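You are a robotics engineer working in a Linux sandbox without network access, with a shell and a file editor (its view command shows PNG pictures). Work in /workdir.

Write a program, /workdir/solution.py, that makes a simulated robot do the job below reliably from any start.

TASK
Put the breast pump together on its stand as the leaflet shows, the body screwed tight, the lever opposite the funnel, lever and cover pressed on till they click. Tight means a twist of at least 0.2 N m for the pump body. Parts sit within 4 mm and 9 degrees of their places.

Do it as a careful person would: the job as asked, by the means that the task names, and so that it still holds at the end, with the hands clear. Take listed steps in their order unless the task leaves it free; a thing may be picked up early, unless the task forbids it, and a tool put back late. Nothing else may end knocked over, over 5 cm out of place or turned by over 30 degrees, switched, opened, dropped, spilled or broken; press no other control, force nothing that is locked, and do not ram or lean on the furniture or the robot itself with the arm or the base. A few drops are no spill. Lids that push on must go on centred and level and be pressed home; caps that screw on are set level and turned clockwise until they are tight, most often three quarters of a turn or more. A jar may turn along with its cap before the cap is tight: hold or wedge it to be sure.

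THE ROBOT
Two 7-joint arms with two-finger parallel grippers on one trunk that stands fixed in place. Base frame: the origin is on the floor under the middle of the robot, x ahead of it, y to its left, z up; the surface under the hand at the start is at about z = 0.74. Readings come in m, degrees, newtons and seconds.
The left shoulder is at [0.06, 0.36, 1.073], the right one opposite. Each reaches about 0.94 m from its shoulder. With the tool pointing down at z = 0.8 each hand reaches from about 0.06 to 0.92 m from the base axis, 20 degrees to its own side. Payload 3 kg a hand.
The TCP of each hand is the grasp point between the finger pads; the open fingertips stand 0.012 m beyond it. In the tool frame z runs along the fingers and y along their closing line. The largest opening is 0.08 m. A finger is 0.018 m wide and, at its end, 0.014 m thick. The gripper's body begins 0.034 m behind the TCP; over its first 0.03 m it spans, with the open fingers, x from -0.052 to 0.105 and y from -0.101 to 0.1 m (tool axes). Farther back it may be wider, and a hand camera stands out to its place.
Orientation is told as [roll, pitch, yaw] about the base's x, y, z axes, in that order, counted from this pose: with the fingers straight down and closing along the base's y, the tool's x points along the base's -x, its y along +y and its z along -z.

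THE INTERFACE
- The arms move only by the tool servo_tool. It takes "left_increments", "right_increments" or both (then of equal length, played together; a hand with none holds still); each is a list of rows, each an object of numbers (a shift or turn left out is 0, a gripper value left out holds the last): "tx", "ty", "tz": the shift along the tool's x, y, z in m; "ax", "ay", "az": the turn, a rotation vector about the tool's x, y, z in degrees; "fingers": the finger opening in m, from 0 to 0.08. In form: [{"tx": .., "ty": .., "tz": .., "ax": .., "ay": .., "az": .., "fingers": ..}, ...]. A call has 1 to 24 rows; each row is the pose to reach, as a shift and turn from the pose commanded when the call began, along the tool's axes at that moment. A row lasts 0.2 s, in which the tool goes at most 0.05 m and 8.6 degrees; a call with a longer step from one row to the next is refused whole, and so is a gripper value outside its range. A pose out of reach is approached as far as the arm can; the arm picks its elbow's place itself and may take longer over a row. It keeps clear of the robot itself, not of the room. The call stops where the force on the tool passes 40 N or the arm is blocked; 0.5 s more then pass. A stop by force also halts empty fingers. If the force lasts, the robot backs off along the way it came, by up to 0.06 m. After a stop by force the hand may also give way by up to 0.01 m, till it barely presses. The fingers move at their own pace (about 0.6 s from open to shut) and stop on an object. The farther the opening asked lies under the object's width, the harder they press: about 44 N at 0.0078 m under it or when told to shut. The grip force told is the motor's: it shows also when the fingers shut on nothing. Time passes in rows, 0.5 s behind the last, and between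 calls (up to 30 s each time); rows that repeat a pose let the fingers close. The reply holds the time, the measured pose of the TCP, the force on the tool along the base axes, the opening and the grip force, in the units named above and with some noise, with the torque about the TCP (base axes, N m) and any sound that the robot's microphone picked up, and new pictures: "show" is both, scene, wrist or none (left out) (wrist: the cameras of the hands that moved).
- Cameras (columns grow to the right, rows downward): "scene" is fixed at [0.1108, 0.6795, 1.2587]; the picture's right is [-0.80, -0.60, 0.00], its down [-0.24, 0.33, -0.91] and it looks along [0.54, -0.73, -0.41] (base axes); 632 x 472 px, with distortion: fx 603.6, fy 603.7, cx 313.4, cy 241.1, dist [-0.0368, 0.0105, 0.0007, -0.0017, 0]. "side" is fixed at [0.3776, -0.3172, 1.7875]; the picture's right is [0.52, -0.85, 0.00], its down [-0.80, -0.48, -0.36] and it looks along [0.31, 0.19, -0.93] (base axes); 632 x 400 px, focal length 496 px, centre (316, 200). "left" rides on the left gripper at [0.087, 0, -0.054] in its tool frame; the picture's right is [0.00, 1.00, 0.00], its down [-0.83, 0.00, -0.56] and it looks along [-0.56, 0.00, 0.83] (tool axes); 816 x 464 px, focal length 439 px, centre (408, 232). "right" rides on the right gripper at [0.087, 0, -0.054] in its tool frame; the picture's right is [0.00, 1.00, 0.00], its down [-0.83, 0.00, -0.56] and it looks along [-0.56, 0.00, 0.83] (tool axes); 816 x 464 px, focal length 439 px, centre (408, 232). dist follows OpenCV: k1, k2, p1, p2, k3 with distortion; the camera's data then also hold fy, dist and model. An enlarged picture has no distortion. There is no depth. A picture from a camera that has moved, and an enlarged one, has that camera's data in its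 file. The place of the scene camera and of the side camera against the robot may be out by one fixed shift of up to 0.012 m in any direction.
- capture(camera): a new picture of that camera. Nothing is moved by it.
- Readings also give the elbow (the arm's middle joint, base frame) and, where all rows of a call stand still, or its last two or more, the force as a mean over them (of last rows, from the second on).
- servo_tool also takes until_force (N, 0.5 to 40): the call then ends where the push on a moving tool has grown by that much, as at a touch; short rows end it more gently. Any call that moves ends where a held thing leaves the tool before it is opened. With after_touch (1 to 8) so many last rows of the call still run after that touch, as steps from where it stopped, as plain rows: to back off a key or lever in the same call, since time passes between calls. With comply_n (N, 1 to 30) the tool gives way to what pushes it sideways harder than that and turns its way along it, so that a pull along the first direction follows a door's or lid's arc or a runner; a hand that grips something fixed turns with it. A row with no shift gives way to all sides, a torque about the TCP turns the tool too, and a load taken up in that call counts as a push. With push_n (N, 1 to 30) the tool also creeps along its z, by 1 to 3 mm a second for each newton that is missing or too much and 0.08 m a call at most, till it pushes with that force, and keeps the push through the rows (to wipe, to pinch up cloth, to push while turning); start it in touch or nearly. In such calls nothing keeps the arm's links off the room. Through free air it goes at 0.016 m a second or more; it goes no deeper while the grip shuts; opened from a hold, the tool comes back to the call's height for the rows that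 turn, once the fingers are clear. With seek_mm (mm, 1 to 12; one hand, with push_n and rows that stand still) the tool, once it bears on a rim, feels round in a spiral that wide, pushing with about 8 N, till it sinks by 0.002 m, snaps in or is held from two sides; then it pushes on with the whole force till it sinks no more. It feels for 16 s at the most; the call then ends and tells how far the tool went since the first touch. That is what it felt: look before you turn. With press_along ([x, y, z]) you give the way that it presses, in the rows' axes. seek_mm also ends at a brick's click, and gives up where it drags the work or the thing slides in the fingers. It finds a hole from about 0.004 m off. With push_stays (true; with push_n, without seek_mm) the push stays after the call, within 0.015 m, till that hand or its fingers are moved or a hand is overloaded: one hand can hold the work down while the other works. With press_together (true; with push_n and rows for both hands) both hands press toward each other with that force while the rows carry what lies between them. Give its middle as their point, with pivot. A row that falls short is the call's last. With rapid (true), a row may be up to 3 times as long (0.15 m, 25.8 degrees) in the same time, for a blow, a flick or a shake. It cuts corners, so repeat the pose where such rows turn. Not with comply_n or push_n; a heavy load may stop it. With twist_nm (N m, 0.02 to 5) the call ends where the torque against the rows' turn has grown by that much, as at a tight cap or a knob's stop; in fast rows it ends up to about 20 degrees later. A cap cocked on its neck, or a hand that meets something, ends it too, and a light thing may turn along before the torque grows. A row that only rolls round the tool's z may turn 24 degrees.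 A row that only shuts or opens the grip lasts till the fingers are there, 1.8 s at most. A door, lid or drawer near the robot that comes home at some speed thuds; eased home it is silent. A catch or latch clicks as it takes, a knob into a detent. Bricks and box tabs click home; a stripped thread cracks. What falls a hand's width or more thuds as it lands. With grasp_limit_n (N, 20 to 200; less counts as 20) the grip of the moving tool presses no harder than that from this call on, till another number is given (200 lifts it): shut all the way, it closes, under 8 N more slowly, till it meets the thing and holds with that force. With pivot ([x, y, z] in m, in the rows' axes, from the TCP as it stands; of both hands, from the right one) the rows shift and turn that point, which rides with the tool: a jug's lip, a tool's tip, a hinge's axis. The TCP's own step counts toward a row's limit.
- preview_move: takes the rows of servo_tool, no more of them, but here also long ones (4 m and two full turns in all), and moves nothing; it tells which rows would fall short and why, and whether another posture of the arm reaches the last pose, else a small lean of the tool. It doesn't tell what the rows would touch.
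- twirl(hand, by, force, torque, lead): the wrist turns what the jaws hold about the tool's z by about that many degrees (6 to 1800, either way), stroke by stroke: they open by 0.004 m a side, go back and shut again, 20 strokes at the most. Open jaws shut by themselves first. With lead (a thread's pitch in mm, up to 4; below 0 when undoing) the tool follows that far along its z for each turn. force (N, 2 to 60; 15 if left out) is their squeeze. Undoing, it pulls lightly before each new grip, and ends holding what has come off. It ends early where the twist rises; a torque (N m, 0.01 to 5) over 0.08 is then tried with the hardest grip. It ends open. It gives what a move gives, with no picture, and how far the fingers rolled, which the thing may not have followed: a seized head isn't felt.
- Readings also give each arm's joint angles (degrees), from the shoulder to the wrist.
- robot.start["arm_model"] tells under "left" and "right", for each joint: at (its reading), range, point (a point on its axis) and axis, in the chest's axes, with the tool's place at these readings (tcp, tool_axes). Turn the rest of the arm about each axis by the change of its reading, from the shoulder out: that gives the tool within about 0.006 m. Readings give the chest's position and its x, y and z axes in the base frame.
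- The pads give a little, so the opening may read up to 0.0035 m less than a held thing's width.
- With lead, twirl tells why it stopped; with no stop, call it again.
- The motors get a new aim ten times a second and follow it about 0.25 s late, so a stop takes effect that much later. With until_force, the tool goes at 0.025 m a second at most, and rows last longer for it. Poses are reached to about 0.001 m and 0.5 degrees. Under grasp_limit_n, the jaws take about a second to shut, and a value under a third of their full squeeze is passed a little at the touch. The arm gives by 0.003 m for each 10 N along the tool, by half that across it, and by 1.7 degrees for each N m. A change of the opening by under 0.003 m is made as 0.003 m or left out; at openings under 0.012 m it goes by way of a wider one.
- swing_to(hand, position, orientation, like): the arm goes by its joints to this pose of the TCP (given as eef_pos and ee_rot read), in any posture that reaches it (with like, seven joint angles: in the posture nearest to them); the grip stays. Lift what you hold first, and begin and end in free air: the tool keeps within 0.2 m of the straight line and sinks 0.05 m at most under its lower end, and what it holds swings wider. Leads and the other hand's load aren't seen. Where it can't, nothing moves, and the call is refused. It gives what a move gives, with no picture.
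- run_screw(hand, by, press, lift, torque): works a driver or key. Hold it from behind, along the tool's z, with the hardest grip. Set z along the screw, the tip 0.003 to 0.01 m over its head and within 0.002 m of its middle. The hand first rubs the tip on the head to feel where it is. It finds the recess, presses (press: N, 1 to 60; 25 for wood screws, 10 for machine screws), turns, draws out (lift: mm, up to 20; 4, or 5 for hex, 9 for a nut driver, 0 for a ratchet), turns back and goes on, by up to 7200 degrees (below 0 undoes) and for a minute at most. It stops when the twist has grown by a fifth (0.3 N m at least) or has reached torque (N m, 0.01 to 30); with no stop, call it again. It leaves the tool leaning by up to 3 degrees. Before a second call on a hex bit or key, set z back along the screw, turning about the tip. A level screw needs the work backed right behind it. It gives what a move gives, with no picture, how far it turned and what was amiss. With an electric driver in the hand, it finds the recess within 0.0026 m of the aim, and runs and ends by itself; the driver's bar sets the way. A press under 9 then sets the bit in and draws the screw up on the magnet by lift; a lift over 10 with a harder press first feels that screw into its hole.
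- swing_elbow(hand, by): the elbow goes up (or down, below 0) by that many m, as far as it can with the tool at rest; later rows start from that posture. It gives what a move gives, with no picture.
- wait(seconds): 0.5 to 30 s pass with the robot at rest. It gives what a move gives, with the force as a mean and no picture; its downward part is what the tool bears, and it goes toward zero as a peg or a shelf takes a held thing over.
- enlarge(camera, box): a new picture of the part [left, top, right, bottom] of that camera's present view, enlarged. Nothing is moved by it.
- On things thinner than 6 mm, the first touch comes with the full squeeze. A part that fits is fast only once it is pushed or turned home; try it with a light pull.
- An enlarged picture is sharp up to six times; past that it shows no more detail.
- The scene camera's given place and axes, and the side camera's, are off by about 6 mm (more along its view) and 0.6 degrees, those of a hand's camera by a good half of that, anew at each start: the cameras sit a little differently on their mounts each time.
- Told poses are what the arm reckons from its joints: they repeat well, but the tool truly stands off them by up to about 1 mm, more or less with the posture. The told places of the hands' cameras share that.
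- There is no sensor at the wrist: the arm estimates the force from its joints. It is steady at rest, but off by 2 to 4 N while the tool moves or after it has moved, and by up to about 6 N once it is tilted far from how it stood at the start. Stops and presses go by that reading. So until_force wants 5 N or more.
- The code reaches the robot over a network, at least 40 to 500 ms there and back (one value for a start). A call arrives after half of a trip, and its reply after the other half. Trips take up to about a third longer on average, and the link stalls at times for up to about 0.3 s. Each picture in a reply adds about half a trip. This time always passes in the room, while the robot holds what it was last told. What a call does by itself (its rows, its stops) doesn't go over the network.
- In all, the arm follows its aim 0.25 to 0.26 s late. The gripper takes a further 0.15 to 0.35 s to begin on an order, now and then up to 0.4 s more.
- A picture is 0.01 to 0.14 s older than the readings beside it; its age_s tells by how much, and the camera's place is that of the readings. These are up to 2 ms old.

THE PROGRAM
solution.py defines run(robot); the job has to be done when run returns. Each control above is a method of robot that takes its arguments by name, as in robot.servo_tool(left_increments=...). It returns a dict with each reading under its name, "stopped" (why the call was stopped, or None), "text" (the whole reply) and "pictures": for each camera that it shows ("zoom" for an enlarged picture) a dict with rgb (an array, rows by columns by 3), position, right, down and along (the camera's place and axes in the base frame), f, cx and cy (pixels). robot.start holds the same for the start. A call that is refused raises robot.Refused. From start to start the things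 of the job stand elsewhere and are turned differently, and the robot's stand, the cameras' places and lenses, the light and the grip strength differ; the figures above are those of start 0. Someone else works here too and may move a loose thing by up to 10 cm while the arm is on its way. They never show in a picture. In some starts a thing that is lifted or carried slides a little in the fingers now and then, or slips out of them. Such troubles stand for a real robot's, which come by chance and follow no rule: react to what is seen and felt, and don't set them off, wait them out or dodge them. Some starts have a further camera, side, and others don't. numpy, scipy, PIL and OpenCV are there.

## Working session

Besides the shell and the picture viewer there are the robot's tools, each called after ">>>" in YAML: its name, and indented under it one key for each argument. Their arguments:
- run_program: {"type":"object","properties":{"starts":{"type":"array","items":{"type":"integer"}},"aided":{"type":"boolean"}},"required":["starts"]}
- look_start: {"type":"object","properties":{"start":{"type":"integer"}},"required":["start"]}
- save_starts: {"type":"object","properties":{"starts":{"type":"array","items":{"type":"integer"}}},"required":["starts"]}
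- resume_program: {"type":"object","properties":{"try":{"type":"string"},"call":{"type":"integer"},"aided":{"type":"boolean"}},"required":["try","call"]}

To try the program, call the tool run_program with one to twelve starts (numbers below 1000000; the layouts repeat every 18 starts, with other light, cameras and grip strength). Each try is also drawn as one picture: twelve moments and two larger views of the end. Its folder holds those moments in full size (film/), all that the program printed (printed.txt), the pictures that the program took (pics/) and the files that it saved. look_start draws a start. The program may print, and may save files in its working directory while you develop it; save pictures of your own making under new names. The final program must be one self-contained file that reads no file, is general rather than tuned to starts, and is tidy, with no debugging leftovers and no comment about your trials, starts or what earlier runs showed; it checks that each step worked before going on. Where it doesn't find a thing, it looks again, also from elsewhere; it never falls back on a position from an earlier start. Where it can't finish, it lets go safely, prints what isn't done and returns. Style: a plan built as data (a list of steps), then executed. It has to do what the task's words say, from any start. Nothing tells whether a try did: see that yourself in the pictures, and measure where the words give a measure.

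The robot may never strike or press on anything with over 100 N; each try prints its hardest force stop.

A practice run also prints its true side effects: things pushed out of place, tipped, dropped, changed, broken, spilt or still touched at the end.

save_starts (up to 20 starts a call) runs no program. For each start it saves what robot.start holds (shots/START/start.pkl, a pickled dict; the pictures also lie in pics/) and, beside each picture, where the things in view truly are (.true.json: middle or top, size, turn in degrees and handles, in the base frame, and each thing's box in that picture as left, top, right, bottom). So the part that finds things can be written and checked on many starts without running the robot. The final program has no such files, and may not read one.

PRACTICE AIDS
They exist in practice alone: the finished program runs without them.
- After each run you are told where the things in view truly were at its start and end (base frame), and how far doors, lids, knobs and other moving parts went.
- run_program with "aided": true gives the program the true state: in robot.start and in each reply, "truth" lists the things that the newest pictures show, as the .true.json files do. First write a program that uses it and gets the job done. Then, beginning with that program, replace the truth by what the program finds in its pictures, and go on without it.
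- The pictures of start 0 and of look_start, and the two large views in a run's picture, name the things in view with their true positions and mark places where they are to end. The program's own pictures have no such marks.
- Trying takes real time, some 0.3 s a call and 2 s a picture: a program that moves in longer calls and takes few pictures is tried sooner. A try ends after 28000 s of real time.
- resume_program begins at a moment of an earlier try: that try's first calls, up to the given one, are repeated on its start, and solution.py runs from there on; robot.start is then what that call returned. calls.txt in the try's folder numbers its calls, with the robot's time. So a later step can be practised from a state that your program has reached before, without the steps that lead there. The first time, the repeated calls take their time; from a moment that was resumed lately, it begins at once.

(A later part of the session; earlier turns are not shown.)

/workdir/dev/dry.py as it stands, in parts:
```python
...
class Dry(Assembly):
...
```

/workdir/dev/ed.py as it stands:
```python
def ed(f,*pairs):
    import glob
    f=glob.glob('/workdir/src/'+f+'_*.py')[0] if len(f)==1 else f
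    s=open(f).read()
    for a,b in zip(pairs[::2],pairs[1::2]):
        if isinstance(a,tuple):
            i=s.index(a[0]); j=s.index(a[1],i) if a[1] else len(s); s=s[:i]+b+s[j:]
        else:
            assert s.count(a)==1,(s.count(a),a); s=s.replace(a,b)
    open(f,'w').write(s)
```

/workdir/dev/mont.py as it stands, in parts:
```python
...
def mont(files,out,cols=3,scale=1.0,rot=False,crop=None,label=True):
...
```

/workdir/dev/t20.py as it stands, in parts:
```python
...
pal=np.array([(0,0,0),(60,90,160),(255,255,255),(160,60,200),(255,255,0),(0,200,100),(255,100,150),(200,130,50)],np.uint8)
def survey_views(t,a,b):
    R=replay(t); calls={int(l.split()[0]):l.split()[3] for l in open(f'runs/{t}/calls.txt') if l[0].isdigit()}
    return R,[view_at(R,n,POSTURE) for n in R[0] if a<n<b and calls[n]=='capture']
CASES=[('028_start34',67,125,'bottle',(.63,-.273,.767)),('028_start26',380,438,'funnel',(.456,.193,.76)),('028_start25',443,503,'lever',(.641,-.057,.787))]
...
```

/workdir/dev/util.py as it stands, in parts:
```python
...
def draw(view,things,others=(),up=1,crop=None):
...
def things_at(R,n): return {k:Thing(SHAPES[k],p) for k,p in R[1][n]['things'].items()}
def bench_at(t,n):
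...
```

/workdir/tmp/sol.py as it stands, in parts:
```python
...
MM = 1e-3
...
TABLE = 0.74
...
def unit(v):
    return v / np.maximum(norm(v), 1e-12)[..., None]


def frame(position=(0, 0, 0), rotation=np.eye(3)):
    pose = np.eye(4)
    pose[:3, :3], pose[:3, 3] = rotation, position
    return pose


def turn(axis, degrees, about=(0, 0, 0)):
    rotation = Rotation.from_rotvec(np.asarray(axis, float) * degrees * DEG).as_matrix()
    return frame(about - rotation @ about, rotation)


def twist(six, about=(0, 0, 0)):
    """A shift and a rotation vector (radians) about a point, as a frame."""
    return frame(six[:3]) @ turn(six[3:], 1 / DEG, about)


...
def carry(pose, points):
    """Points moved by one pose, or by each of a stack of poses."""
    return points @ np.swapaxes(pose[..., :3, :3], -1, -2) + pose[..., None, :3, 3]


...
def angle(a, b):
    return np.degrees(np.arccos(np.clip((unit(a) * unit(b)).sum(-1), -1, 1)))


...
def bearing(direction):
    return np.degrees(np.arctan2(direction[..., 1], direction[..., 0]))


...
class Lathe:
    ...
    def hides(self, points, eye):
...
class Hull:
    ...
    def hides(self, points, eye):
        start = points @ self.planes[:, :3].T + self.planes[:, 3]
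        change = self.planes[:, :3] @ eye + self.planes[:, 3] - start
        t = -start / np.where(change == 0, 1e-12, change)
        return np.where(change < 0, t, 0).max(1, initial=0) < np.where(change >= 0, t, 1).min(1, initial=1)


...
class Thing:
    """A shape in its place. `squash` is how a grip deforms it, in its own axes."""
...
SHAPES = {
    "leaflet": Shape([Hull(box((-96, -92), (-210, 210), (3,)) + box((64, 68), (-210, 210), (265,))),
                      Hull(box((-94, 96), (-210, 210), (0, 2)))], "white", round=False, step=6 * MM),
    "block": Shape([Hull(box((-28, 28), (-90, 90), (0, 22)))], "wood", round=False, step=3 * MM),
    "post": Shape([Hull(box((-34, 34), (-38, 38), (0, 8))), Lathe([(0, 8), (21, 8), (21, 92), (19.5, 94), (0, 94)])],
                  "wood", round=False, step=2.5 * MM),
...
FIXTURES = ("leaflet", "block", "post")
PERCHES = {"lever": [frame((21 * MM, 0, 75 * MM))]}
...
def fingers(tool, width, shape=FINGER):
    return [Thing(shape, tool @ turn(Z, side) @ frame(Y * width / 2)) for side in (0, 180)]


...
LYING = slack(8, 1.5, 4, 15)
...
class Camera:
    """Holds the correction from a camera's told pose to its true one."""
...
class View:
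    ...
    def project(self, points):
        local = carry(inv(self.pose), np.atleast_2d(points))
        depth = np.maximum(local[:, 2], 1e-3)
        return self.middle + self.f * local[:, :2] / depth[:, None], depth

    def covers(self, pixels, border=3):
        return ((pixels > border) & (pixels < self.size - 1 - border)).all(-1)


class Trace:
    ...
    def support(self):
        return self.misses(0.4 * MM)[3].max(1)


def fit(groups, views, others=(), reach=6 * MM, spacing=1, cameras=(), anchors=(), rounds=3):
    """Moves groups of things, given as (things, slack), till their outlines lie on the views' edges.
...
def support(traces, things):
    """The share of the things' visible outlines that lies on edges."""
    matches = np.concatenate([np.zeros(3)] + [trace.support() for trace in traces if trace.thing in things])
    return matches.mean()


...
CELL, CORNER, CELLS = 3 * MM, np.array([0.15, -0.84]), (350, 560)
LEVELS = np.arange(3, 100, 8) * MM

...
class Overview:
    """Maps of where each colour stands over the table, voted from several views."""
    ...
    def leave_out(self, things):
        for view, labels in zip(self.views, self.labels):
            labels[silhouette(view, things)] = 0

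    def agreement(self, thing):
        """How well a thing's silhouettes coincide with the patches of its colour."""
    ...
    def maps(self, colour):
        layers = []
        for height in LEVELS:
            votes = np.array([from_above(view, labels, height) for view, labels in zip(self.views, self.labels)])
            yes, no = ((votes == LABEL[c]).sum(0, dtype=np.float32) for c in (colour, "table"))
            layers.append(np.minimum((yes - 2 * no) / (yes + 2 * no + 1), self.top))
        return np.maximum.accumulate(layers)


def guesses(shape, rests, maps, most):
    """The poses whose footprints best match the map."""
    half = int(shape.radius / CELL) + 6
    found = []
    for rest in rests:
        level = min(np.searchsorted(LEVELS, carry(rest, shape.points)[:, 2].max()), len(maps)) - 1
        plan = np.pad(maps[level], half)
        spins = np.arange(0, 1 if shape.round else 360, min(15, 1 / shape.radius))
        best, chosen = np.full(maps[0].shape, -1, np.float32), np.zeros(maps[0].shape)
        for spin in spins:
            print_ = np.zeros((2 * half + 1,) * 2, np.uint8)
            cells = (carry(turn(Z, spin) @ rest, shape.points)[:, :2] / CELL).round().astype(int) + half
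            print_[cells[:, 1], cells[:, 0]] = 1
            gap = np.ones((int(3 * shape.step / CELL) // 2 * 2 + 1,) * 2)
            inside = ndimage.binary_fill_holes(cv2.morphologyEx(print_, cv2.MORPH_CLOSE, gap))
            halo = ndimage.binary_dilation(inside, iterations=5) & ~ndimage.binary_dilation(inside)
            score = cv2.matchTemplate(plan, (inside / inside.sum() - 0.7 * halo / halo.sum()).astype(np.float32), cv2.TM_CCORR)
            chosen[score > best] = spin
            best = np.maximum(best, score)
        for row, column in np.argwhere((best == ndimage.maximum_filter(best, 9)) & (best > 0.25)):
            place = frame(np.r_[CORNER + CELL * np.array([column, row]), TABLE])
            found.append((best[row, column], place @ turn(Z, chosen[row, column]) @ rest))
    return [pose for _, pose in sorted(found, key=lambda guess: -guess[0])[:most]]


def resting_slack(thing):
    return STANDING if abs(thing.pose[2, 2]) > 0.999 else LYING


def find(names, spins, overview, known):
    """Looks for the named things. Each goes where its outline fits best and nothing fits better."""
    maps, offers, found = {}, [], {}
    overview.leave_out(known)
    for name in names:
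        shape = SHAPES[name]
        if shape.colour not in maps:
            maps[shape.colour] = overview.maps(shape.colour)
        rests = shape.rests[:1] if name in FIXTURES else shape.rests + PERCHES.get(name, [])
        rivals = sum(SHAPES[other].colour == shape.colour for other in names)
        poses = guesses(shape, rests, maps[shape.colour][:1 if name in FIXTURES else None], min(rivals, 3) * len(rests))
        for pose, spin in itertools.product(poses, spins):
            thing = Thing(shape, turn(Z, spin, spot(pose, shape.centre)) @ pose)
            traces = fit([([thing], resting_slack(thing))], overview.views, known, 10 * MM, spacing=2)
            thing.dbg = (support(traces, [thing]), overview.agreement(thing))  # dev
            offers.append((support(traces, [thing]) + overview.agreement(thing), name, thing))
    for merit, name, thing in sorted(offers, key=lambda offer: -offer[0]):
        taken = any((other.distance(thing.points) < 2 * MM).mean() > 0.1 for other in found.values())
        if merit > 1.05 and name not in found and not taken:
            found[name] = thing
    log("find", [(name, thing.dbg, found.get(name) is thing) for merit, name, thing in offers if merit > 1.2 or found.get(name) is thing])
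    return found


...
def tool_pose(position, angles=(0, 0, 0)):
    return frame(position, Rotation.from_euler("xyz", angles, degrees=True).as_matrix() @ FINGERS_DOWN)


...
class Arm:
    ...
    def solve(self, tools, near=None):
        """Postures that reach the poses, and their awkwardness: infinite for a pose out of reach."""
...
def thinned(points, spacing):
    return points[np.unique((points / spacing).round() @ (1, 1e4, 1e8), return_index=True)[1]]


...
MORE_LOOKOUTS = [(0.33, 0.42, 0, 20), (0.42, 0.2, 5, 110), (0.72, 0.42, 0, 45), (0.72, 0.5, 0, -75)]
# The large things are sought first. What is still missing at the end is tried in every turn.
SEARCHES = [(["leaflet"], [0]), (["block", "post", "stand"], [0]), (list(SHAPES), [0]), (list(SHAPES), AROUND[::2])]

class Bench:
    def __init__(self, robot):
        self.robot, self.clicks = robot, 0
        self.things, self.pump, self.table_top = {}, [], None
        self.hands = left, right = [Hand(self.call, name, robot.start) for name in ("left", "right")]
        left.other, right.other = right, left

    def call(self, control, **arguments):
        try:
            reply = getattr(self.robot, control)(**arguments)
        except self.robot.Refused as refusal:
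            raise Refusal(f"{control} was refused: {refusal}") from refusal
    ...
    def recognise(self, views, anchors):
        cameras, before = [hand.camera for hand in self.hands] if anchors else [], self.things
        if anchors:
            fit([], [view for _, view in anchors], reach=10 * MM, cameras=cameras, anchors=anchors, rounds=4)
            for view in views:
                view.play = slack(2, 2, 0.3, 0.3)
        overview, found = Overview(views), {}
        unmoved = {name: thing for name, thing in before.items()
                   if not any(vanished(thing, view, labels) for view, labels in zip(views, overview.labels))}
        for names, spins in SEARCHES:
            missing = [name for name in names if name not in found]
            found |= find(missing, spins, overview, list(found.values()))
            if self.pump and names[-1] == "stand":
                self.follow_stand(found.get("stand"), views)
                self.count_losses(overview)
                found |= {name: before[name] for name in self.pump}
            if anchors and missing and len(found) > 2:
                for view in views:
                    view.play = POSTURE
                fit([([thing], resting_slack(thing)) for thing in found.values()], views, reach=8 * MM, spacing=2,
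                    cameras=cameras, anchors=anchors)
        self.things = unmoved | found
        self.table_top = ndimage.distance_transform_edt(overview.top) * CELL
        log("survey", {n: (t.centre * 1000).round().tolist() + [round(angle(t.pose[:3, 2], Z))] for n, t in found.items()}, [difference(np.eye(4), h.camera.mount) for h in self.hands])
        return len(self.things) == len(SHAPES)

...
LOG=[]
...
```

View /workdir/tmp/a.png

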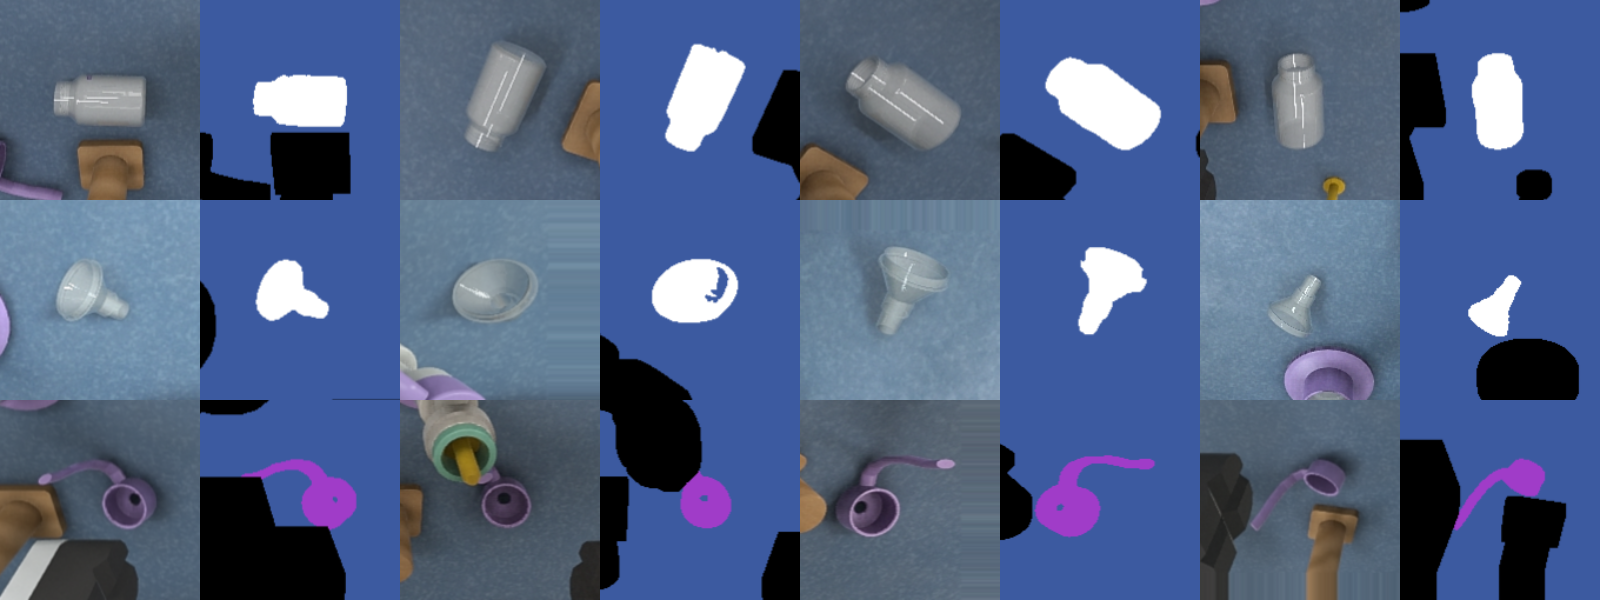

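```bash
cd /workdir/dev && cat > e_.py <<'E'
from ed import ed
ed('d',
'''        return np.maximum.accumulate(layers)

''','''        return np.array(layers)

''',
'LEVELS = np.arange(3, 100, 8) * MM','LEVELS = np.arange(2, 120, 5) * MM',
('''def guesses(''','''def resting_slack'''),
'''def resting_poses(name, maps, views):
    """The resting poses whose footprints best match the maps."""
    shape, found = SHAPES[name], []
    rests = shape.rests[:1] if name in FIXTURES or shape.round else shape.rests + PERCHES.get(name, [])
    half = int(shape.radius / CELL) + 6
    for rest in rests:
        levels = 1 if name in FIXTURES else np.searchsorted(LEVELS, carry(rest, shape.points)[:, 2].max())
        plan = np.pad(maps[:levels].max(0), half)
        best, chosen = np.full(maps[0].shape, -1, np.float32), np.zeros(maps[0].shape)
        for spin in np.arange(0, 1 if shape.round else 360, min(15, 1 / shape.radius)):
            print_ = np.zeros((2 * half + 1,) * 2, np.uint8)
            cells = (carry(turn(Z, spin) @ rest, shape.points)[:, :2] / CELL).round().astype(int) + half
            print_[cells[:, 1], cells[:, 0]] = 1
            gap = np.ones((int(3 * shape.step / CELL) // 2 * 2 + 1,) * 2)
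            inside = ndimage.binary_fill_holes(cv2.morphologyEx(print_, cv2.MORPH_CLOSE, gap))
            halo = ndimage.binary_dilation(inside, iterations=5) & ~ndimage.binary_dilation(inside)
            template = (inside / inside.sum() - 0.7 * halo / halo.sum()).astype(np.float32)
            score = cv2.matchTemplate(plan, template, cv2.TM_CCORR)
            chosen[score > best] = spin
            best = np.maximum(best, score)
        for row, column in np.argwhere((best == ndimage.maximum_filter(best, 9)) & (best > 0.25)):
            place = frame(np.r_[CORNER + CELL * np.array([column, row]), TABLE])
            found.append((best[row, column], place @ turn(Z, chosen[row, column]) @ rest))
    return [pose for _, pose in sorted(found, key=lambda guess: -guess[0])[:3 + 2 * len(rests)]]


def hugging(shape, lump, eyes, count=150):
    """Poses in any attitude that keep a shape inside a lump of cells, and on the rays that saw those cells."""
    dice, inside = np.random.default_rng(len(lump)), cKDTree(lump)
    points = thinned(shape.points, shape.radius / 4)
    seen = dice.choice(lump, 120)
    rays = unit(seen - dice.choice(eyes, len(seen)))
    poses = np.array([frame(lump.mean(0), rotation) @ frame(-points.mean(0))
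                      for rotation in Rotation.from_quat(dice.normal(size=(count, 4))).as_matrix()])
    for lap in range(60):
        moved = carry(poses, points)
        along = moved @ rays.T - (seen * rays).sum(1)
        nearest = ((moved ** 2).sum(2, keepdims=True) - 2 * moved @ seen.T - along ** 2).argmin(1)
        rows = np.arange(len(poses))[:, None]
        on_rays = seen + along[rows, nearest, np.arange(len(seen)), None] * rays
        starts, ends = np.hstack([moved, moved[rows, nearest]]), np.hstack([lump[inside.query(moved)[1]], on_rays])
        middles, pulls = starts.mean(1), ends - starts
        arms = starts - middles[:, None]
        steps = 2 * np.c_[pulls.mean(1), 1.5 * np.cross(arms, pulls).sum(1) / (arms ** 2).sum((1, 2))[:, None]]
        order = np.argsort((pulls ** 2).sum((1, 2)))[:max(count - 5 * lap, 30)]
        poses = np.array([twist(steps[k], middles[k]) @ poses[k] for k in order])
    attitudes = poses[:, :3, 2:] if shape.round else poses[:, :3, :3]
    alike = np.abs(attitudes - attitudes[:, None]).max((2, 3)) < 0.17
    return poses[~np.tril(alike, -1).any(1)][:6]


def tumbled_poses(name, maps, views):
    """Poses for a part that may have fallen anyhow, at the largest lumps of its colour."""
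    lumps = ndimage.label(maps > 0.45, np.ones((3, 3, 3)))[0]
    sizes = np.bincount(lumps.ravel())
    for number in np.argsort(-sizes)[1:4]:
        level, row, column = np.nonzero(lumps == number)
        lump = np.c_[CORNER + CELL * np.c_[column, row], TABLE + LEVELS[level]]
        eyes = [view.pose[:3, 3] for view in views if view.covers(view.project(lump.mean(0))[0]).any()]
        if len(lump) > 40 and eyes and name not in FIXTURES:
            yield from hugging(SHAPES[name], lump, eyes)


''',
('''def find(''','''            thing.dbg'''),'''def find(names, guesses, overview, known):
    """Looks for the named things. Each goes where its outline fits best and nothing fits better."""
    maps, offers, found = {}, [], {}
    overview.leave_out(known)
    for name in names:
        shape = SHAPES[name]
        if shape.colour not in maps:
            maps[shape.colour] = overview.maps(shape.colour)
        for pose in guesses(name, maps[shape.colour], overview.views):
            thing = Thing(shape, pose)
            traces = fit([([thing], resting_slack(thing))], overview.views, known, 10 * MM, spacing=2)
''')
ed('g',('# The large things are sought first','\n\n\nclass Bench'),'''# The large things are sought first. What is still missing at the end may have fallen over.
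SEARCHES = [(["leaflet"], resting_poses), (["block", "post", "stand"], resting_poses),
            (list(SHAPES), resting_poses), (list(SHAPES), tumbled_poses)]''',
'for names, spins in SEARCHES','for names, guesses in SEARCHES','find(missing, spins,','find(missing, guesses,')
E
python3 e_.py; cd ..; cat > dev/t21.py <<'E'
from t20 import *
CASES+=[('025_start9',0,36,'body',(.938,.34,.76)),('025_start0',563,603,'cover',0),('028_start25',48,84,'stand',0),('028_start25',389,430,'lever',0)]
for t,a,b,name,c in CASES:
    R,views=survey_views(t,a,b); views=views[:10]; th=things_at(R,b-1); th.pop(name,None)
    if a==0:
        for v in views: v.camera=Camera(R[1][36]['hands'][int(v.told[1,3]<0)]['mount'])
    ov=Overview(views); ov.leave_out(th.values()); sh=SHAPES[name]; t0=time.time()
    P=list(tumbled_poses(name,ov.maps(sh.colour),views)); print(t,name,c,len(views),time.time()-t0)
    for p in P:
        g=Thing(sh,p); c0=g.centre; a0=ov.agreement(g); tr=fit([([g],resting_slack(g))],views,th.values(),10*MM,spacing=2); print('  ',(c0*1000).round(),(g.centre*1000).round(),round(angle(p[:3,2],Z)),round(bearing(p[:3,2])),'->',round(angle(g.pose[:3,2],Z)),round(bearing(g.pose[:3,2])),'%.2f %.2f (%.2f)'%(support(tr,[g]),ov.agreement(g),a0))
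E
python3 dev/t21.py
```

```text
028_start34 bottle (0.63, -0.273, 0.767) 10 2.6831843852996826
   [ 630. -273.  769.] [ 631. -272.  766.] 90 -91 -> 90 -93 0.56 0.93 (0.91)
   [ 631. -276.  768.] [ 631. -272.  766.] 104 -88 -> 90 -93 0.57 0.93 (0.87)
   [1018. -229.  843.] [1020. -227.  843.] 89 -103 -> 91 -104 0.05 0.09 (0.09)
   [1019. -223.  844.] [1018. -225.  844.] 96 82 -> 96 82 0.07 0.09 (0.09)
   [290. 473. 780.] [287. 472. 780.] 84 82 -> 84 84 0.07 0.09 (0.08)
   [289. 469. 780.] [287. 470. 780.] 95 -97 -> 97 -95 0.09 0.09 (0.08)
028_start26 funnel (0.456, 0.193, 0.76) 10 2.5119683742523193
   [ 966. -268.  858.] [ 965. -269.  858.] 51 -169 -> 52 -174 0.03 0.07 (0.07)
   [281. 430. 836.] [279. 431. 836.] 74 -105 -> 74 -106 0.07 0.11 (0.10)
   [280. 430. 838.] [276. 432. 838.] 85 -101 -> 87 -101 0.07 0.14 (0.11)
   [281. 431. 837.] [284. 433. 837.] 95 -73 -> 93 -78 0.06 0.08 (0.08)
   [ 277. -347.  829.] [ 277. -347.  829.] 78 -98 -> 78 -111 0.08 0.18 (0.17)
   [ 276. -347.  828.] [ 273. -346.  828.] 90 -80 -> 93 -80 0.06 0.14 (0.13)
   [ 279. -357.  831.] [ 278. -357.  833.] 70 97 -> 67 94 0.08 0.16 (0.16)
028_start25 lever (0.641, -0.057, 0.787) 10 0.916487455368042
   [639. -52. 788.] [640. -57. 787.] 166 -11 -> 162 27 0.51 0.91 (0.80)
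   [641. -62. 791.] [641. -55. 788.] 153 94 -> 163 50 0.39 0.80 (0.61)
   [643. -73. 782.] [646. -72. 780.] 114 97 -> 118 90 0.25 0.65 (0.57)
   [646. -73. 775.] [644. -71. 778.] 95 83 -> 100 86 0.26 0.59 (0.56)
   [644. -70. 784.] [648. -70. 783.] 135 97 -> 132 97 0.22 0.63 (0.57)
   [647. -68. 784.] [646. -71. 782.] 126 83 -> 120 89 0.26 0.65 (0.61)
   [595. -94. 854.] [596. -99. 854.] 89 96 -> 87 99 0.12 0.15 (0.16)
   [586. -95. 849.] [587. -96. 849.] 80 77 -> 82 77 0.11 0.19 (0.19)
   [609. -66. 868.] [610. -69. 868.] 147 -145 -> 146 -146 0.13 0.15 (0.16)
   [591. -66. 829.] [591. -62. 829.] 8 -21 -> 6 -4 0.13 0.24 (0.27)
   [594. -59. 831.] [595. -63. 831.] 18 -102 -> 17 -102 0.11 0.27 (0.26)
   [580. -60. 854.] [583. -57. 854.] 123 -49 -> 126 -56 0.13 0.20 (0.20)
   [ 657. -168.  835.] [ 660. -170.  835.] 90 109 -> 87 108 0.12 0.25 (0.25)
   [ 665. -139.  830.] [ 661. -138.  829.] 85 -143 -> 87 -142 0.13 0.24 (0.24)
   [ 668. -141.  831.] [ 670. -143.  831.] 76 -159 -> 76 -161 0.09 0.28 (0.27)
   [ 668. -144.  830.] [ 671. -145.  829.] 73 -167 -> 72 -169 0.09 0.28 (0.26)
   [ 668. -154.  826.] [ 671. -153.  826.] 59 175 -> 62 180 0.11 0.26 (0.27)
   [ 642. -153.  820.] [ 645. -155.  819.] 29 41 -> 24 52 0.09 0.25 (0.24)
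025_start9 body (0.938, 0.34, 0.76) 10 2.0559802055358887
   [904. 335. 794.] [901. 336. 791.] 110 -99 -> 106 -97 0.22 0.68 (0.66)
   [903. 341. 794.] [904. 345. 790.] 95 -107 -> 94 -105 0.23 0.75 (0.65)
   [926. 344. 777.] [928. 343. 773.] 82 73 -> 80 79 0.29 0.81 (0.71)
   [921. 344. 775.] [921. 344. 768.] 82 76 -> 81 78 0.29 0.72 (0.67)
   [905. 348. 792.] [911. 348. 782.] 83 71 -> 88 73 0.47 0.82 (0.73)
   [918. 336. 774.] [917. 345. 773.] 106 49 -> 101 63 0.23 0.68 (0.67)
   [1050. -145.  808.] [1043. -143.  808.] 57 -146 -> 59 -149 0.10 0.11 (0.13)
   [1053. -134.  810.] [1052. -136.  810.] 88 120 -> 98 116 0.11 0.11 (0.11)
   [1057. -134.  806.] [1056. -130.  806.] 71 126 -> 71 125 0.08 0.11 (0.11)
   [1053. -134.  802.] [1051. -130.  802.] 74 131 -> 73 125 0.08 0.11 (0.12)
   [788. 694. 840.] [790. 693. 840.] 108 18 -> 108 22 0.07 0.03 (0.03)
   [778. 698. 834.] [777. 693. 834.] 132 123 -> 128 127 0.07 0.04 (0.03)
025_start0 cover 0 9 2.0162439346313477
   [484.  30. 776.] [484.  33. 775.] 135 -179 -> 137 -172 0.15 0.54 (0.49)
   [494.  32. 787.] [495.  30. 785.] 41 11 -> 37 14 0.24 0.57 (0.56)
   [486.  31. 775.] [485.  33. 773.] 151 -167 -> 150 -160 0.17 0.65 (0.61)
   [577. 582. 857.] [578. 582. 857.] 85 -169 -> 86 -167 0.10 0.01 (0.01)
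   [584. 585. 859.] [580. 586. 859.] 48 -18 -> 47 -18 0.05 0.02 (0.02)
   [584. 585. 856.] [587. 590. 856.] 70 -11 -> 69 -8 0.07 0.02 (0.01)
   [580. 578. 864.] [583. 576. 864.] 72 -158 -> 73 -148 0.07 0.01 (0.02)
   [576. 578. 861.] [575. 578. 860.] 50 -74 -> 49 -78 0.11 0.02 (0.02)
   [262. 387. 819.] [265. 392. 819.] 57 -177 -> 54 -175 0.20 0.23 (0.25)
   [273. 386. 811.] [271. 391. 810.] 120 -7 -> 118 -7 0.18 0.19 (0.19)
   [262. 385. 820.] [259. 382. 820.] 62 -161 -> 61 -176 0.23 0.26 (0.19)
   [268. 387. 811.] [268. 390. 811.] 86 152 -> 83 149 0.10 0.09 (0.09)
   [264. 387. 813.] [267. 387. 813.] 94 -166 -> 96 -166 0.08 0.09 (0.10)
028_start25 stand 0 9 1.6946461200714111
   [541. -88. 775.] [544. -95. 768.] 15 45 -> 1 59 0.51 0.96 (0.80)
   [538. -95. 776.] [544. -96. 767.] 14 -53 -> 0 -29 0.56 0.97 (0.82)
   [535. -94. 779.] [544. -95. 770.] 11 155 -> 2 163 0.45 0.96 (0.84)
   [544. -92. 775.] [545. -96. 767.] 17 -3 -> 0 -14 0.56 0.97 (0.82)
   [535. -98. 780.] [536. -96. 780.] 24 -61 -> 28 -52 0.16 0.73 (0.75)
   [501.  -8. 832.] [497.  -8. 833.] 86 121 -> 84 120 0.06 0.48 (0.46)
   [513. -24. 835.] [514. -28. 835.] 75 -48 -> 75 -48 0.09 0.40 (0.39)
028_start25 lever 0 9 0.9730908870697021
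   [757. 246. 772.] [760. 251. 762.] 91 -104 -> 91 -104 0.63 0.91 (0.64)
   [761. 244. 769.] [760. 250. 761.] 99 -112 -> 91 -104 0.64 0.91 (0.70)
   [755. 248. 761.] [760. 250. 760.] 81 -104 -> 91 -103 0.64 0.91 (0.67)
   [761. 249. 758.] [759. 250. 761.] 76 -90 -> 85 -100 0.32 0.74 (0.52)
   [759. 250. 753.] [754. 249. 752.] 49 -93 -> 51 -95 0.20 0.58 (0.53)
   [760. 247. 747.] [756. 246. 748.] 46 -96 -> 48 -100 0.19 0.58 (0.54)
   [879. -56. 813.] [882. -55. 813.] 97 84 -> 96 82 0.15 0.08 (0.08)
   [892. -28. 793.] [891. -27. 794.] 85 -96 -> 82 -91 0.15 0.10 (0.10)
   [748. 244. 796.] [752. 248. 795.] 63 90 -> 60 97 0.18 0.27 (0.29)
   [734. 277. 798.] [733. 279. 798.] 71 -52 -> 69 -50 0.13 0.18 (0.18)
   [753. 253. 828.] [753. 251. 830.] 150 104 -> 146 106 0.12 0.21 (0.21)
   [763. 277. 815.] [763. 280. 814.] 106 -140 -> 103 -142 0.15 0.21 (0.22)
```

```bash
cd /workdir/dev && cat > e_.py <<'E'
from ed import ed
ed('d',
('''def hugging(''','''def resting_slack'''),
'''def hugging(shape, lump, eyes, count=240):
    """Poses in any attitude that keep a shape inside a lump of cells, and on the rays that saw those cells."""
    dice, inside = np.random.default_rng(len(lump)), cKDTree(lump)
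    points, seen = thinned(shape.points, shape.radius / 4), dice.choice(lump, 120)
    rays = unit(seen - dice.choice(eyes, len(seen)))
    floors = TABLE + dice.choice(LEDGES, count) * MM
    poses = np.array([frame(lump.mean(0), rotation) @ frame(-points.mean(0))
                      for rotation in Rotation.from_quat(dice.normal(size=(count, 4))).as_matrix()])
    for lap in range(60):
        poses[:, 2, 3] = floors - (poses[:, 2, :3] @ shape.points.T).min(1)
        moved, rows = carry(poses, points), np.arange(len(poses))[:, None]
        along = moved @ rays.T - (seen * rays).sum(1)
        nearest = ((moved ** 2).sum(2, keepdims=True) - 2 * moved @ seen.T - along ** 2).argmin(1)
        on_rays = seen + along[rows, nearest, np.arange(len(seen)), None] * rays
        starts = np.hstack([moved, moved[rows, nearest]])
        pulls, middles = np.hstack([lump[inside.query(moved)[1]], on_rays]) - starts, starts.mean(1)
        arms = starts - middles[:, None]
        steps = np.c_[2 * pulls.mean(1) * (1, 1, 0), 3 * np.cross(arms, pulls).sum(1) / (arms ** 2).sum((1, 2))[:, None]]
        order = np.argsort((pulls ** 2).sum((1, 2)))[:max(count - 7 * lap, 40)]
        poses, floors = np.array([twist(steps[k], middles[k]) @ poses[k] for k in order]), floors[order]
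    attitudes = poses[:, :3, 2 * shape.round:] * (1, 1, 1, 25)[2 * shape.round:]
    alike = np.abs(attitudes - attitudes[:, None]).max((2, 3)) < 0.17
    return poses[~np.tril(alike, -1).any(1)][:8]


def tumbled_poses(name, maps, views):
    """Poses for a part that may have fallen anyhow, at the weightiest lumps of its colour."""
    lumps = ndimage.label(maps > 0.45)[0]
    weights = np.bincount(lumps[LEVELS < 0.04].ravel(), np.maximum(maps[LEVELS < 0.04].ravel() - 0.45, 0) ** 2)
    for number in np.argsort(-weights)[:min(3, (weights > 0.5).sum())]:
        level, row, column = np.nonzero((lumps == number) & (maps > maps[lumps == number].max() - 0.2))
        lump = np.c_[CORNER + CELL * np.c_[column, row], TABLE + LEVELS[level]]
        eyes = [view.pose[:3, 3] for view in views if view.covers(view.project(lump.mean(0))[0]).any()]
        if eyes and name not in FIXTURES:
            yield from hugging(SHAPES[name], lump, eyes)


''','LEVELS = np.arange(2, 120, 5) * MM\n','LEVELS = np.arange(2, 120, 5) * MM\nLEDGES = (0, 0, 8, 22)  # a fallen part lies mostly on the table, else on a foot plate or the block\n')
E
python3 e_.py; cd ..; sed -i 's/; print(.  .,(c0/\n        if support(tr,[g])+ov.agreement(g)>.75: print("  ",(c0/' dev/t21.py; python3 dev/t21.py
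```

```text
028_start34 bottle (0.63, -0.273, 0.767) 10 4.287285089492798
   [ 629. -274.  772.] [ 631. -272.  767.] 82 -95 -> 89 -93 0.56 0.93 (0.89)
   [ 629. -276.  771.] [ 631. -272.  766.] 104 -88 -> 90 -93 0.56 0.93 (0.85)
   [ 630. -272.  769.] [ 631. -272.  766.] 96 -97 -> 90 -93 0.57 0.93 (0.88)
   [ 631. -264.  771.] [ 631. -270.  768.] 83 86 -> 87 87 0.28 0.84 (0.81)
   [ 632. -263.  769.] [ 631. -269.  767.] 96 81 -> 94 86 0.30 0.85 (0.81)
028_start26 funnel (0.456, 0.193, 0.76) 10 3.46096134185791
   [456. 192. 760.] [456. 192. 760.] 67 -123 -> 67 -125 0.42 0.88 (0.85)
028_start25 lever (0.641, -0.057, 0.787) 10 0.7220077514648438
   [637. -56. 788.] [640. -58. 787.] 168 49 -> 162 29 0.51 0.91 (0.70)
   [639. -52. 787.] [640. -57. 787.] 157 -3 -> 162 26 0.51 0.91 (0.83)
   [641. -58. 795.] [640. -58. 788.] 166 6 -> 162 29 0.51 0.91 (0.58)
   [644. -73. 788.] [646. -71. 787.] 117 101 -> 122 91 0.25 0.59 (0.51)
   [638. -54. 794.] [640. -57. 788.] 154 -3 -> 163 24 0.50 0.91 (0.64)
   [633. -53. 788.] [638. -57. 787.] 144 -19 -> 153 -9 0.28 0.73 (0.68)
   [630. -48. 787.] [630. -43. 787.] 125 -28 -> 130 -35 0.22 0.63 (0.58)
025_start9 body (0.938, 0.34, 0.76) 10 2.966207981109619
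   [938. 346. 764.] [938. 340. 761.] 84 77 -> 88 72 0.63 0.93 (0.76)
   [934. 346. 767.] [937. 340. 762.] 94 76 -> 88 72 0.63 0.94 (0.77)
   [933. 346. 772.] [937. 340. 762.] 82 76 -> 88 72 0.63 0.94 (0.81)
   [931. 342. 771.] [929. 340. 768.] 107 65 -> 99 65 0.27 0.83 (0.77)
   [935. 342. 767.] [935. 340. 763.] 101 67 -> 91 70 0.38 0.91 (0.84)
   [940. 344. 762.] [938. 340. 760.] 87 72 -> 88 72 0.63 0.93 (0.85)
   [916. 353. 784.] [910. 352. 786.] 99 56 -> 101 64 0.25 0.76 (0.74)
   [916. 354. 775.] [914. 354. 774.] 100 50 -> 102 48 0.19 0.77 (0.78)
025_start0 cover 0 9 2.6195828914642334
   [493.  32. 790.] [494.  40. 790.] 36 11 -> 35 13 0.21 0.60 (0.56)
   [484.  31. 776.] [485.  33. 775.] 149 -168 -> 150 -165 0.17 0.63 (0.59)
   [495.  33. 778.] [496.  35. 778.] 43 17 -> 37 20 0.26 0.65 (0.61)
   [496.  31. 777.] [495.  26. 777.] 107 -8 -> 102 -20 0.22 0.56 (0.59)
028_start25 stand 0 9 1.5381839275360107
   [539. -96. 765.] [545. -95. 765.] 2 -66 -> 1 -63 0.49 0.96 (0.86)
   [540. -87. 777.] [544. -94. 769.] 15 33 -> 3 81 0.42 0.95 (0.78)
   [535. -99. 774.] [544. -95. 768.] 11 -134 -> 0 46 0.51 0.96 (0.86)
   [532. -85. 785.] [535. -87. 784.] 15 105 -> 12 79 0.14 0.76 (0.74)
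   [530. -84. 784.] [533. -85. 784.] 23 135 -> 31 142 0.15 0.73 (0.72)
   [528. -89. 784.] [534. -94. 783.] 23 175 -> 24 167 0.18 0.77 (0.74)
   [532. -96. 784.] [534. -96. 782.] 23 -66 -> 29 -55 0.16 0.71 (0.71)
   [529. -90. 790.] [530. -96. 789.] 5 158 -> 7 73 0.16 0.74 (0.73)
028_start25 lever 0 9 1.4644343852996826
   [754. 246. 762.] [760. 250. 760.] 75 -101 -> 91 -103 0.63 0.91 (0.60)
   [762. 247. 763.] [760. 250. 760.] 96 -102 -> 91 -104 0.64 0.91 (0.76)
   [760. 245. 771.] [760. 251. 762.] 93 -105 -> 91 -104 0.63 0.91 (0.64)
   [756. 238. 772.] [757. 241. 770.] 94 -128 -> 88 -118 0.19 0.63 (0.57)
   [758. 247. 761.] [760. 250. 760.] 91 -109 -> 91 -104 0.64 0.91 (0.76)
```

```bash
cd /workdir && cat > dev/t22.py <<'E'
from t20 import *
t,a,b,name='025_start0',563,603,'cover'
R,views=survey_views(t,a,b+3); th=things_at(R,b+3); c=th.pop(name); print(c.centre,angle(c.pose[:3,2],Z),len(views))
ov=Overview(views); ov.leave_out(th.values()); ims=[]
print(support(fit([([c],LYING)],views,th.values(),3*MM),[c]),ov.agreement(c))
for v,l in zip(views,ov.labels):
    px=v.project(c.centre)[0][0]
    if v.covers(px,10): ims+=[cv2.resize(cv2.getRectSubPix(np.ascontiguousarray(i),(170,170),tuple(map(float,px))),(260,260)) for i in (draw(v,[c],list(th.values())),pal[l])]
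mont(ims,'tmp/a.png',6,1)
E
rm -f tmp/a.png; python3 dev/t22.py
```

```text
[0.49 0.03 0.75] 179.95267967341957 10
0.5308393408577933 0.7559498317528295
```

View /workdir/tmp/a.png

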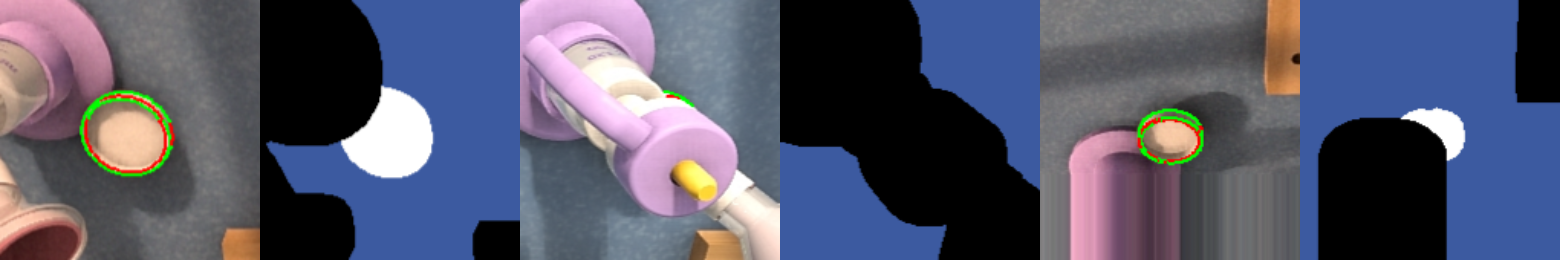

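```bash
cd /workdir && cat > dev/t23.py <<'E'
from dry import *
def cover(L,z=1.15):
    j=Dry(0); xs=np.arange(.25,1.06,.05); ys=np.arange(0,.76,.05); G=np.array([(x,y,TABLE+.02) for x in xs for y in ys]); C=np.zeros(len(G),int)
    for x,y,p,w in L:
        for h in j.hands:
            T=tool_pose((x,y*h.side,z),(0,p,w*h.side)); v=h.finder; v.told=T@h.eye
            ok=v.covers(v.project(G)[0],25)
            for f in fingers(T,.08): ok&=~f.hides(G,v.told[:3,3])
            C+=ok
    print('   ',(ys*100).round().astype(int))
    for x,r in zip(xs,C.reshape(len(xs),-1)): print('%.2f'%x,' '.join('%2d'%k for k in r))
    for n in (0,9,3,12,15):
        print([ '%.1f'%h.arm.solve(tool_pose((x,y*h.side,z),(0,p,w*h.side))[None])[1][0] for x,y,p,w in L for h in Dry(n).hands])
for L in sys.argv[1:]: cover(eval(L))
E
python3 dev/t23.py LOOKOUTS '[(0.3,0.16,20,-15),(0.36,0.25,10,-65),(0.55,0.25,10,-100),(0.68,0.18,15,-140),(0.33,0.42,10,20),(0.45,0.4,5,110),(0.72,0.42,0,45),(0.72,0.5,0,-75)]'
```

```text
    [ 0  5 10 15 20 25 30 35 40 45 50 55 60 65 70 75]
0.25  0  0  0  0  1  2  2  2  2  2  2  2  1  1  1  1
0.30  0  1  1  1  1  2  2  2  2  2  2  2  1  1  1  1
0.35  2  3  3  3  2  3  3  3  3  3  3  3  1  1  1  0
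0.40  2  3  3  3  3  3  3  3  3  3  3  3  1  0  0  0
0.45  2  3  3  3  4  3  3  3  3  3  3  3  1  0  0  0
0.50  2  3  3  4  5  4  3  3  3  3  3  3  2  0  0  0
0.55  2  3  4  5  5  5  4  4  3  3  3  3  2  2  1  0
0.60  2  4  4  5  5  5  4  4  4  4  3  3  2  2  0  0
0.65  4  4  5  5  5  5  4  4  4  4  4  3  2  2  0  0
0.70  4  5  6  5  5  5  5  4  5  5  5  5  4  3  1  0
0.75  6  6  6  6  6  6  6  5  5  4  4  4  4  3  2  0
0.80  6  6  5  5  7  6  6  5  5  4  4  4  4  3  3  1
0.85  4  7  5  5  6  7  7  6  5  5  4  4  2  3  3  3
0.90  2  3  4  5  5  4  4  4  4  4  4  3  2  2  2  2
0.95  2  3  5  4  4  4  4  4  4  2  3  3  2  2  2  2
1.00  2  4  4  5  4  4  3  3  2  2  2  2  2  2  2  2
1.05  2  4  4  3  3  3  3  3  3  2  2  2  2  2  2  2
['0.3', '0.3', '0.5', '0.5', '0.2', '0.2', '0.2', '0.2', '0.1', '0.1']
['0.3', '0.3', '0.5', '0.5', '0.2', '0.2', '0.2', '0.2', '0.1', '0.1']
['0.3', '0.3', '0.5', '0.5', '0.2', '0.2', '0.2', '0.2', '0.1', '0.1']
['0.3', '0.3', '0.5', '0.5', '0.2', '0.2', '0.2', '0.2', '0.1', '0.1']
['0.3', '0.3', '0.5', '0.5', '0.2', '0.2', '0.2', '0.2', '0.1', '0.1']
    [ 0  5 10 15 20 25 30 35 40 45 50 55 60 65 70 75]
0.25  6  5  6  6  4  6  5  4  4  3  3  3  2  2  2  2
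0.30  8  9  8  7  5  6  7  5  4  3  3  3  2  2  2  2
0.35 10  9  9 10  9  9  7  5  4  4  3  3  2  2  2  2
0.40 10 10 10 10  9  7  7  7  5  4  3  3  2  2  2  2
0.45 10 10 10  8  7  7  7  8  5  4  4  3  2  2  2  2
0.50 10  9 10  9  8  6  7  5  6  5  4  3  2  3  3  3
0.55 10  9 10  9  8  6  6  5  6  5  4  2  3  3  3  2
0.60  8  9 10  9  8  6  5  4  5  6  3  3  3  3  3  3
0.65  8  8  9  8  7  6  5  5  3  5  4  3  3  3  3  3
0.70  8  8  8  8  7  6  6  4  4  5  5  3  3  3  3  3
0.75  6  7  8  7  6  5  3  4  4  3  4  3  3  2  2  2
0.80  6  6  8  7  6  4  3  3  3  3  3  2  2  2  2  2
0.85  6  6  8  8  4  4  2  2  2  2  2  2  1  1  1  1
0.90  6  7  8  6  4  4  2  2  2  2  2  2  1  1  1  1
0.95  6  6  5  3  3  3  2  2  2  2  2  2  1  1  1  1
1.00  2  3  3  1  3  3  2  2  2  2  2  2  1  1  1  1
1.05  2  2  1  1  2  2  2  2  2  2  2  2  2  1  1  1
['0.5', '0.5', '0.3', '0.3', '0.1', '0.1', '0.2', '0.2', '0.5', '0.5', '1.2', '1.2', '0.3', '0.3', '0.2', '0.2']
['0.5', '0.5', '0.3', '0.3', '0.1', '0.1', '0.2', '0.2', '0.5', '0.5', '1.2', '1.2', '0.3', '0.3', '0.2', '0.2']
['0.5', '0.5', '0.3', '0.3', '0.1', '0.1', '0.2', '0.2', '0.5', '0.5', '1.2', '1.2', '0.3', '0.3', '0.2', '0.2']
['0.5', '0.5', '0.3', '0.3', '0.1', '0.1', '0.2', '0.2', '0.5', '0.5', '1.2', '1.2', '0.3', '0.3', '0.2', '0.2']
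['0.5', '0.5', '0.3', '0.3', '0.1', '0.1', '0.2', '0.2', '0.5', '0.5', '1.2', '1.2', '0.3', '0.3', '0.2', '0.2']
```

```bash
cd /workdir/dev && cat > e_.py <<'E'
from ed import ed
ed('d',
('''    """The resting poses whose''','''    half = '''),'''    """For each way a thing can rest, the poses whose footprints best match the maps."""
    shape = SHAPES[name]
    rivals = sum(other.colour == shape.colour for other in SHAPES.values() if other.radius < 2.5 * shape.radius)
''',
'    for rest in rests:\n        levels','    for rest in shape.rests[:1] if name in FIXTURES else shape.rests + PERCHES.get(name, []):\n        levels',
'np.arange(0, 1 if shape.round else 360, min','np.arange(0, 1 if shape.round and abs(rest[2, 2]) > 0.999 else 360, min',
('''        for row, column in np.argwhere((best''','''def hugging'''),'''        peaks = np.argwhere((best == ndimage.maximum_filter(best, 13)) & (best > 0.25))
        for row, column in sorted(peaks, key=lambda peak: -best[tuple(peak)])[:1 if name == "leaflet" else rivals + 1]:
            yield frame(np.r_[CORNER + CELL * np.array([column, row]), TABLE]) @ turn(Z, chosen[row, column]) @ rest


''',
'''    lumps = ndimage.label(maps > 0.45)[0]''','''    yield from resting_poses(name, maps, views)
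    lumps = ndimage.label(maps > 0.45)[0]''',
'def find(names, guesses, overview, known)','def find(names, guesses, least, overview, known)','merit > 1.05 and','merit > least and')
ed('d','''    rivals = sum(other.colour == shape.colour for other in SHAPES.values() if other.radius < 2.5 * shape.radius)
''','''    most = 1 if name == "leaflet" else max(2, sum(other.colour == shape.colour for other in SHAPES.values()))
''','[:1 if name == "leaflet" else rivals + 1]','[:most]')
ed('g',('LOOKOUTS = ','\n\n\nclass Bench'),'''LOOKOUTS = [(0.38, 0.2, 8, 0), (0.6, 0.2, 10, 70), (0.72, 0.3, 0, 5), (0.68, 0.5, 5, -30), (0.52, 0.52, 8, -90),
            (0.6, 0.24, 12, -125)]
MORE_LOOKOUTS = [(0.4, 0.25, 10, -75), (0.3, 0.18, 20, -15), (0.33, 0.42, 10, 20), (0.42, 0.4, 5, 95),
                 (0.72, 0.42, 0, 45), (0.72, 0.5, 0, -75)]
# What is sought, how, and the least merit of a match. What is still missing at the end may have fallen over.
SEARCHES = [(["leaflet"], resting_poses, 1.05), (["block", "post", "stand"], resting_poses, 1.05),
            (list(SHAPES), resting_poses, 1.3), (list(SHAPES), tumbled_poses, 1.0)]''',
'for names, guesses in SEARCHES','for names, guesses, least in SEARCHES','find(missing, guesses,','find(missing, guesses, least,')
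E
python3 e_.py; cd ..; cat > dev/t24.py <<'E'
from t20 import *
from dry import fmt
def redo(t,a,b,drop=()):
    R,views=survey_views(t,a,b); j=bench_at(t,b-1); sol.LOG.clear()
    if a==0:
        for v in views: v.camera=Camera(R[1][b]['hands'][int(v.told[1,3]<0)]['mount'])
    t0=time.time(); ok=j.recognise(views[:10],[]); print(t,ok,'%.0fs'%(time.time()-t0),'|'.join(' '.join('%s%.2f'%(n[:3],sum(d)) for n,d,k in l[1] if k) for l in sol.LOG if l[0]=='find'),{n:v[3] for n,v in sol.LOG[-1][1].items() if v[3]>3},flush=True)
if __name__=='__main__':
  CASES+=[('025_start9',0,36,'body',(.938,.34,.76)),('025_start0',563,603,'cover',0),('028_start25',48,84,'stand',0),('028_start25',389,430,'lever',0)]
  for t,a,b,name,c in CASES: redo(t,a,b)
E
python3 dev/t24.py
```

```text
028_start34 True 15s lea1.58|blo1.71 pos1.42 sta1.53|bot1.50 val1.49 bod1.58 dia1.58 ste1.62 lev1.58 fun1.41 cus1.64 cov1.56| {'body': 88, 'lever': 93, 'bottle': 90}
028_start26 True 11s lea1.52|blo1.73 pos1.44 sta1.37|cus1.63 cov1.55|fun1.30 {'funnel': 67}
028_start25 True 13s lea1.29|blo1.70 pos1.44 sta1.39|fun1.37 cus1.59 cov1.47|lev1.43 {'lever': 162}
025_start9 True 14s lea1.59|blo1.70 pos1.44 sta1.49|bot1.44 val1.47 bod1.56 dia1.58 ste1.55 lev1.52 fun1.37 cus1.57 cov1.52| {'body': 88, 'lever': 93}
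025_start0 True 8s lea1.54|blo1.65 pos1.43 sta1.31||cov1.23 {'funnel': 51, 'cushion': 53, 'cover': 180}
028_start25 True 12s lea1.54|blo1.70 pos1.46 sta1.53|bot1.45 val1.55 bod1.51 dia1.60 ste1.55 lev1.50 fun1.37 cus1.60 cov1.47| {'body': 89, 'lever': 92}
028_start25 True 7s lea1.55|blo1.71 pos1.44 sta1.41|lev1.51 fun1.39 cus1.57 cov1.46| {'lever': 91}
```

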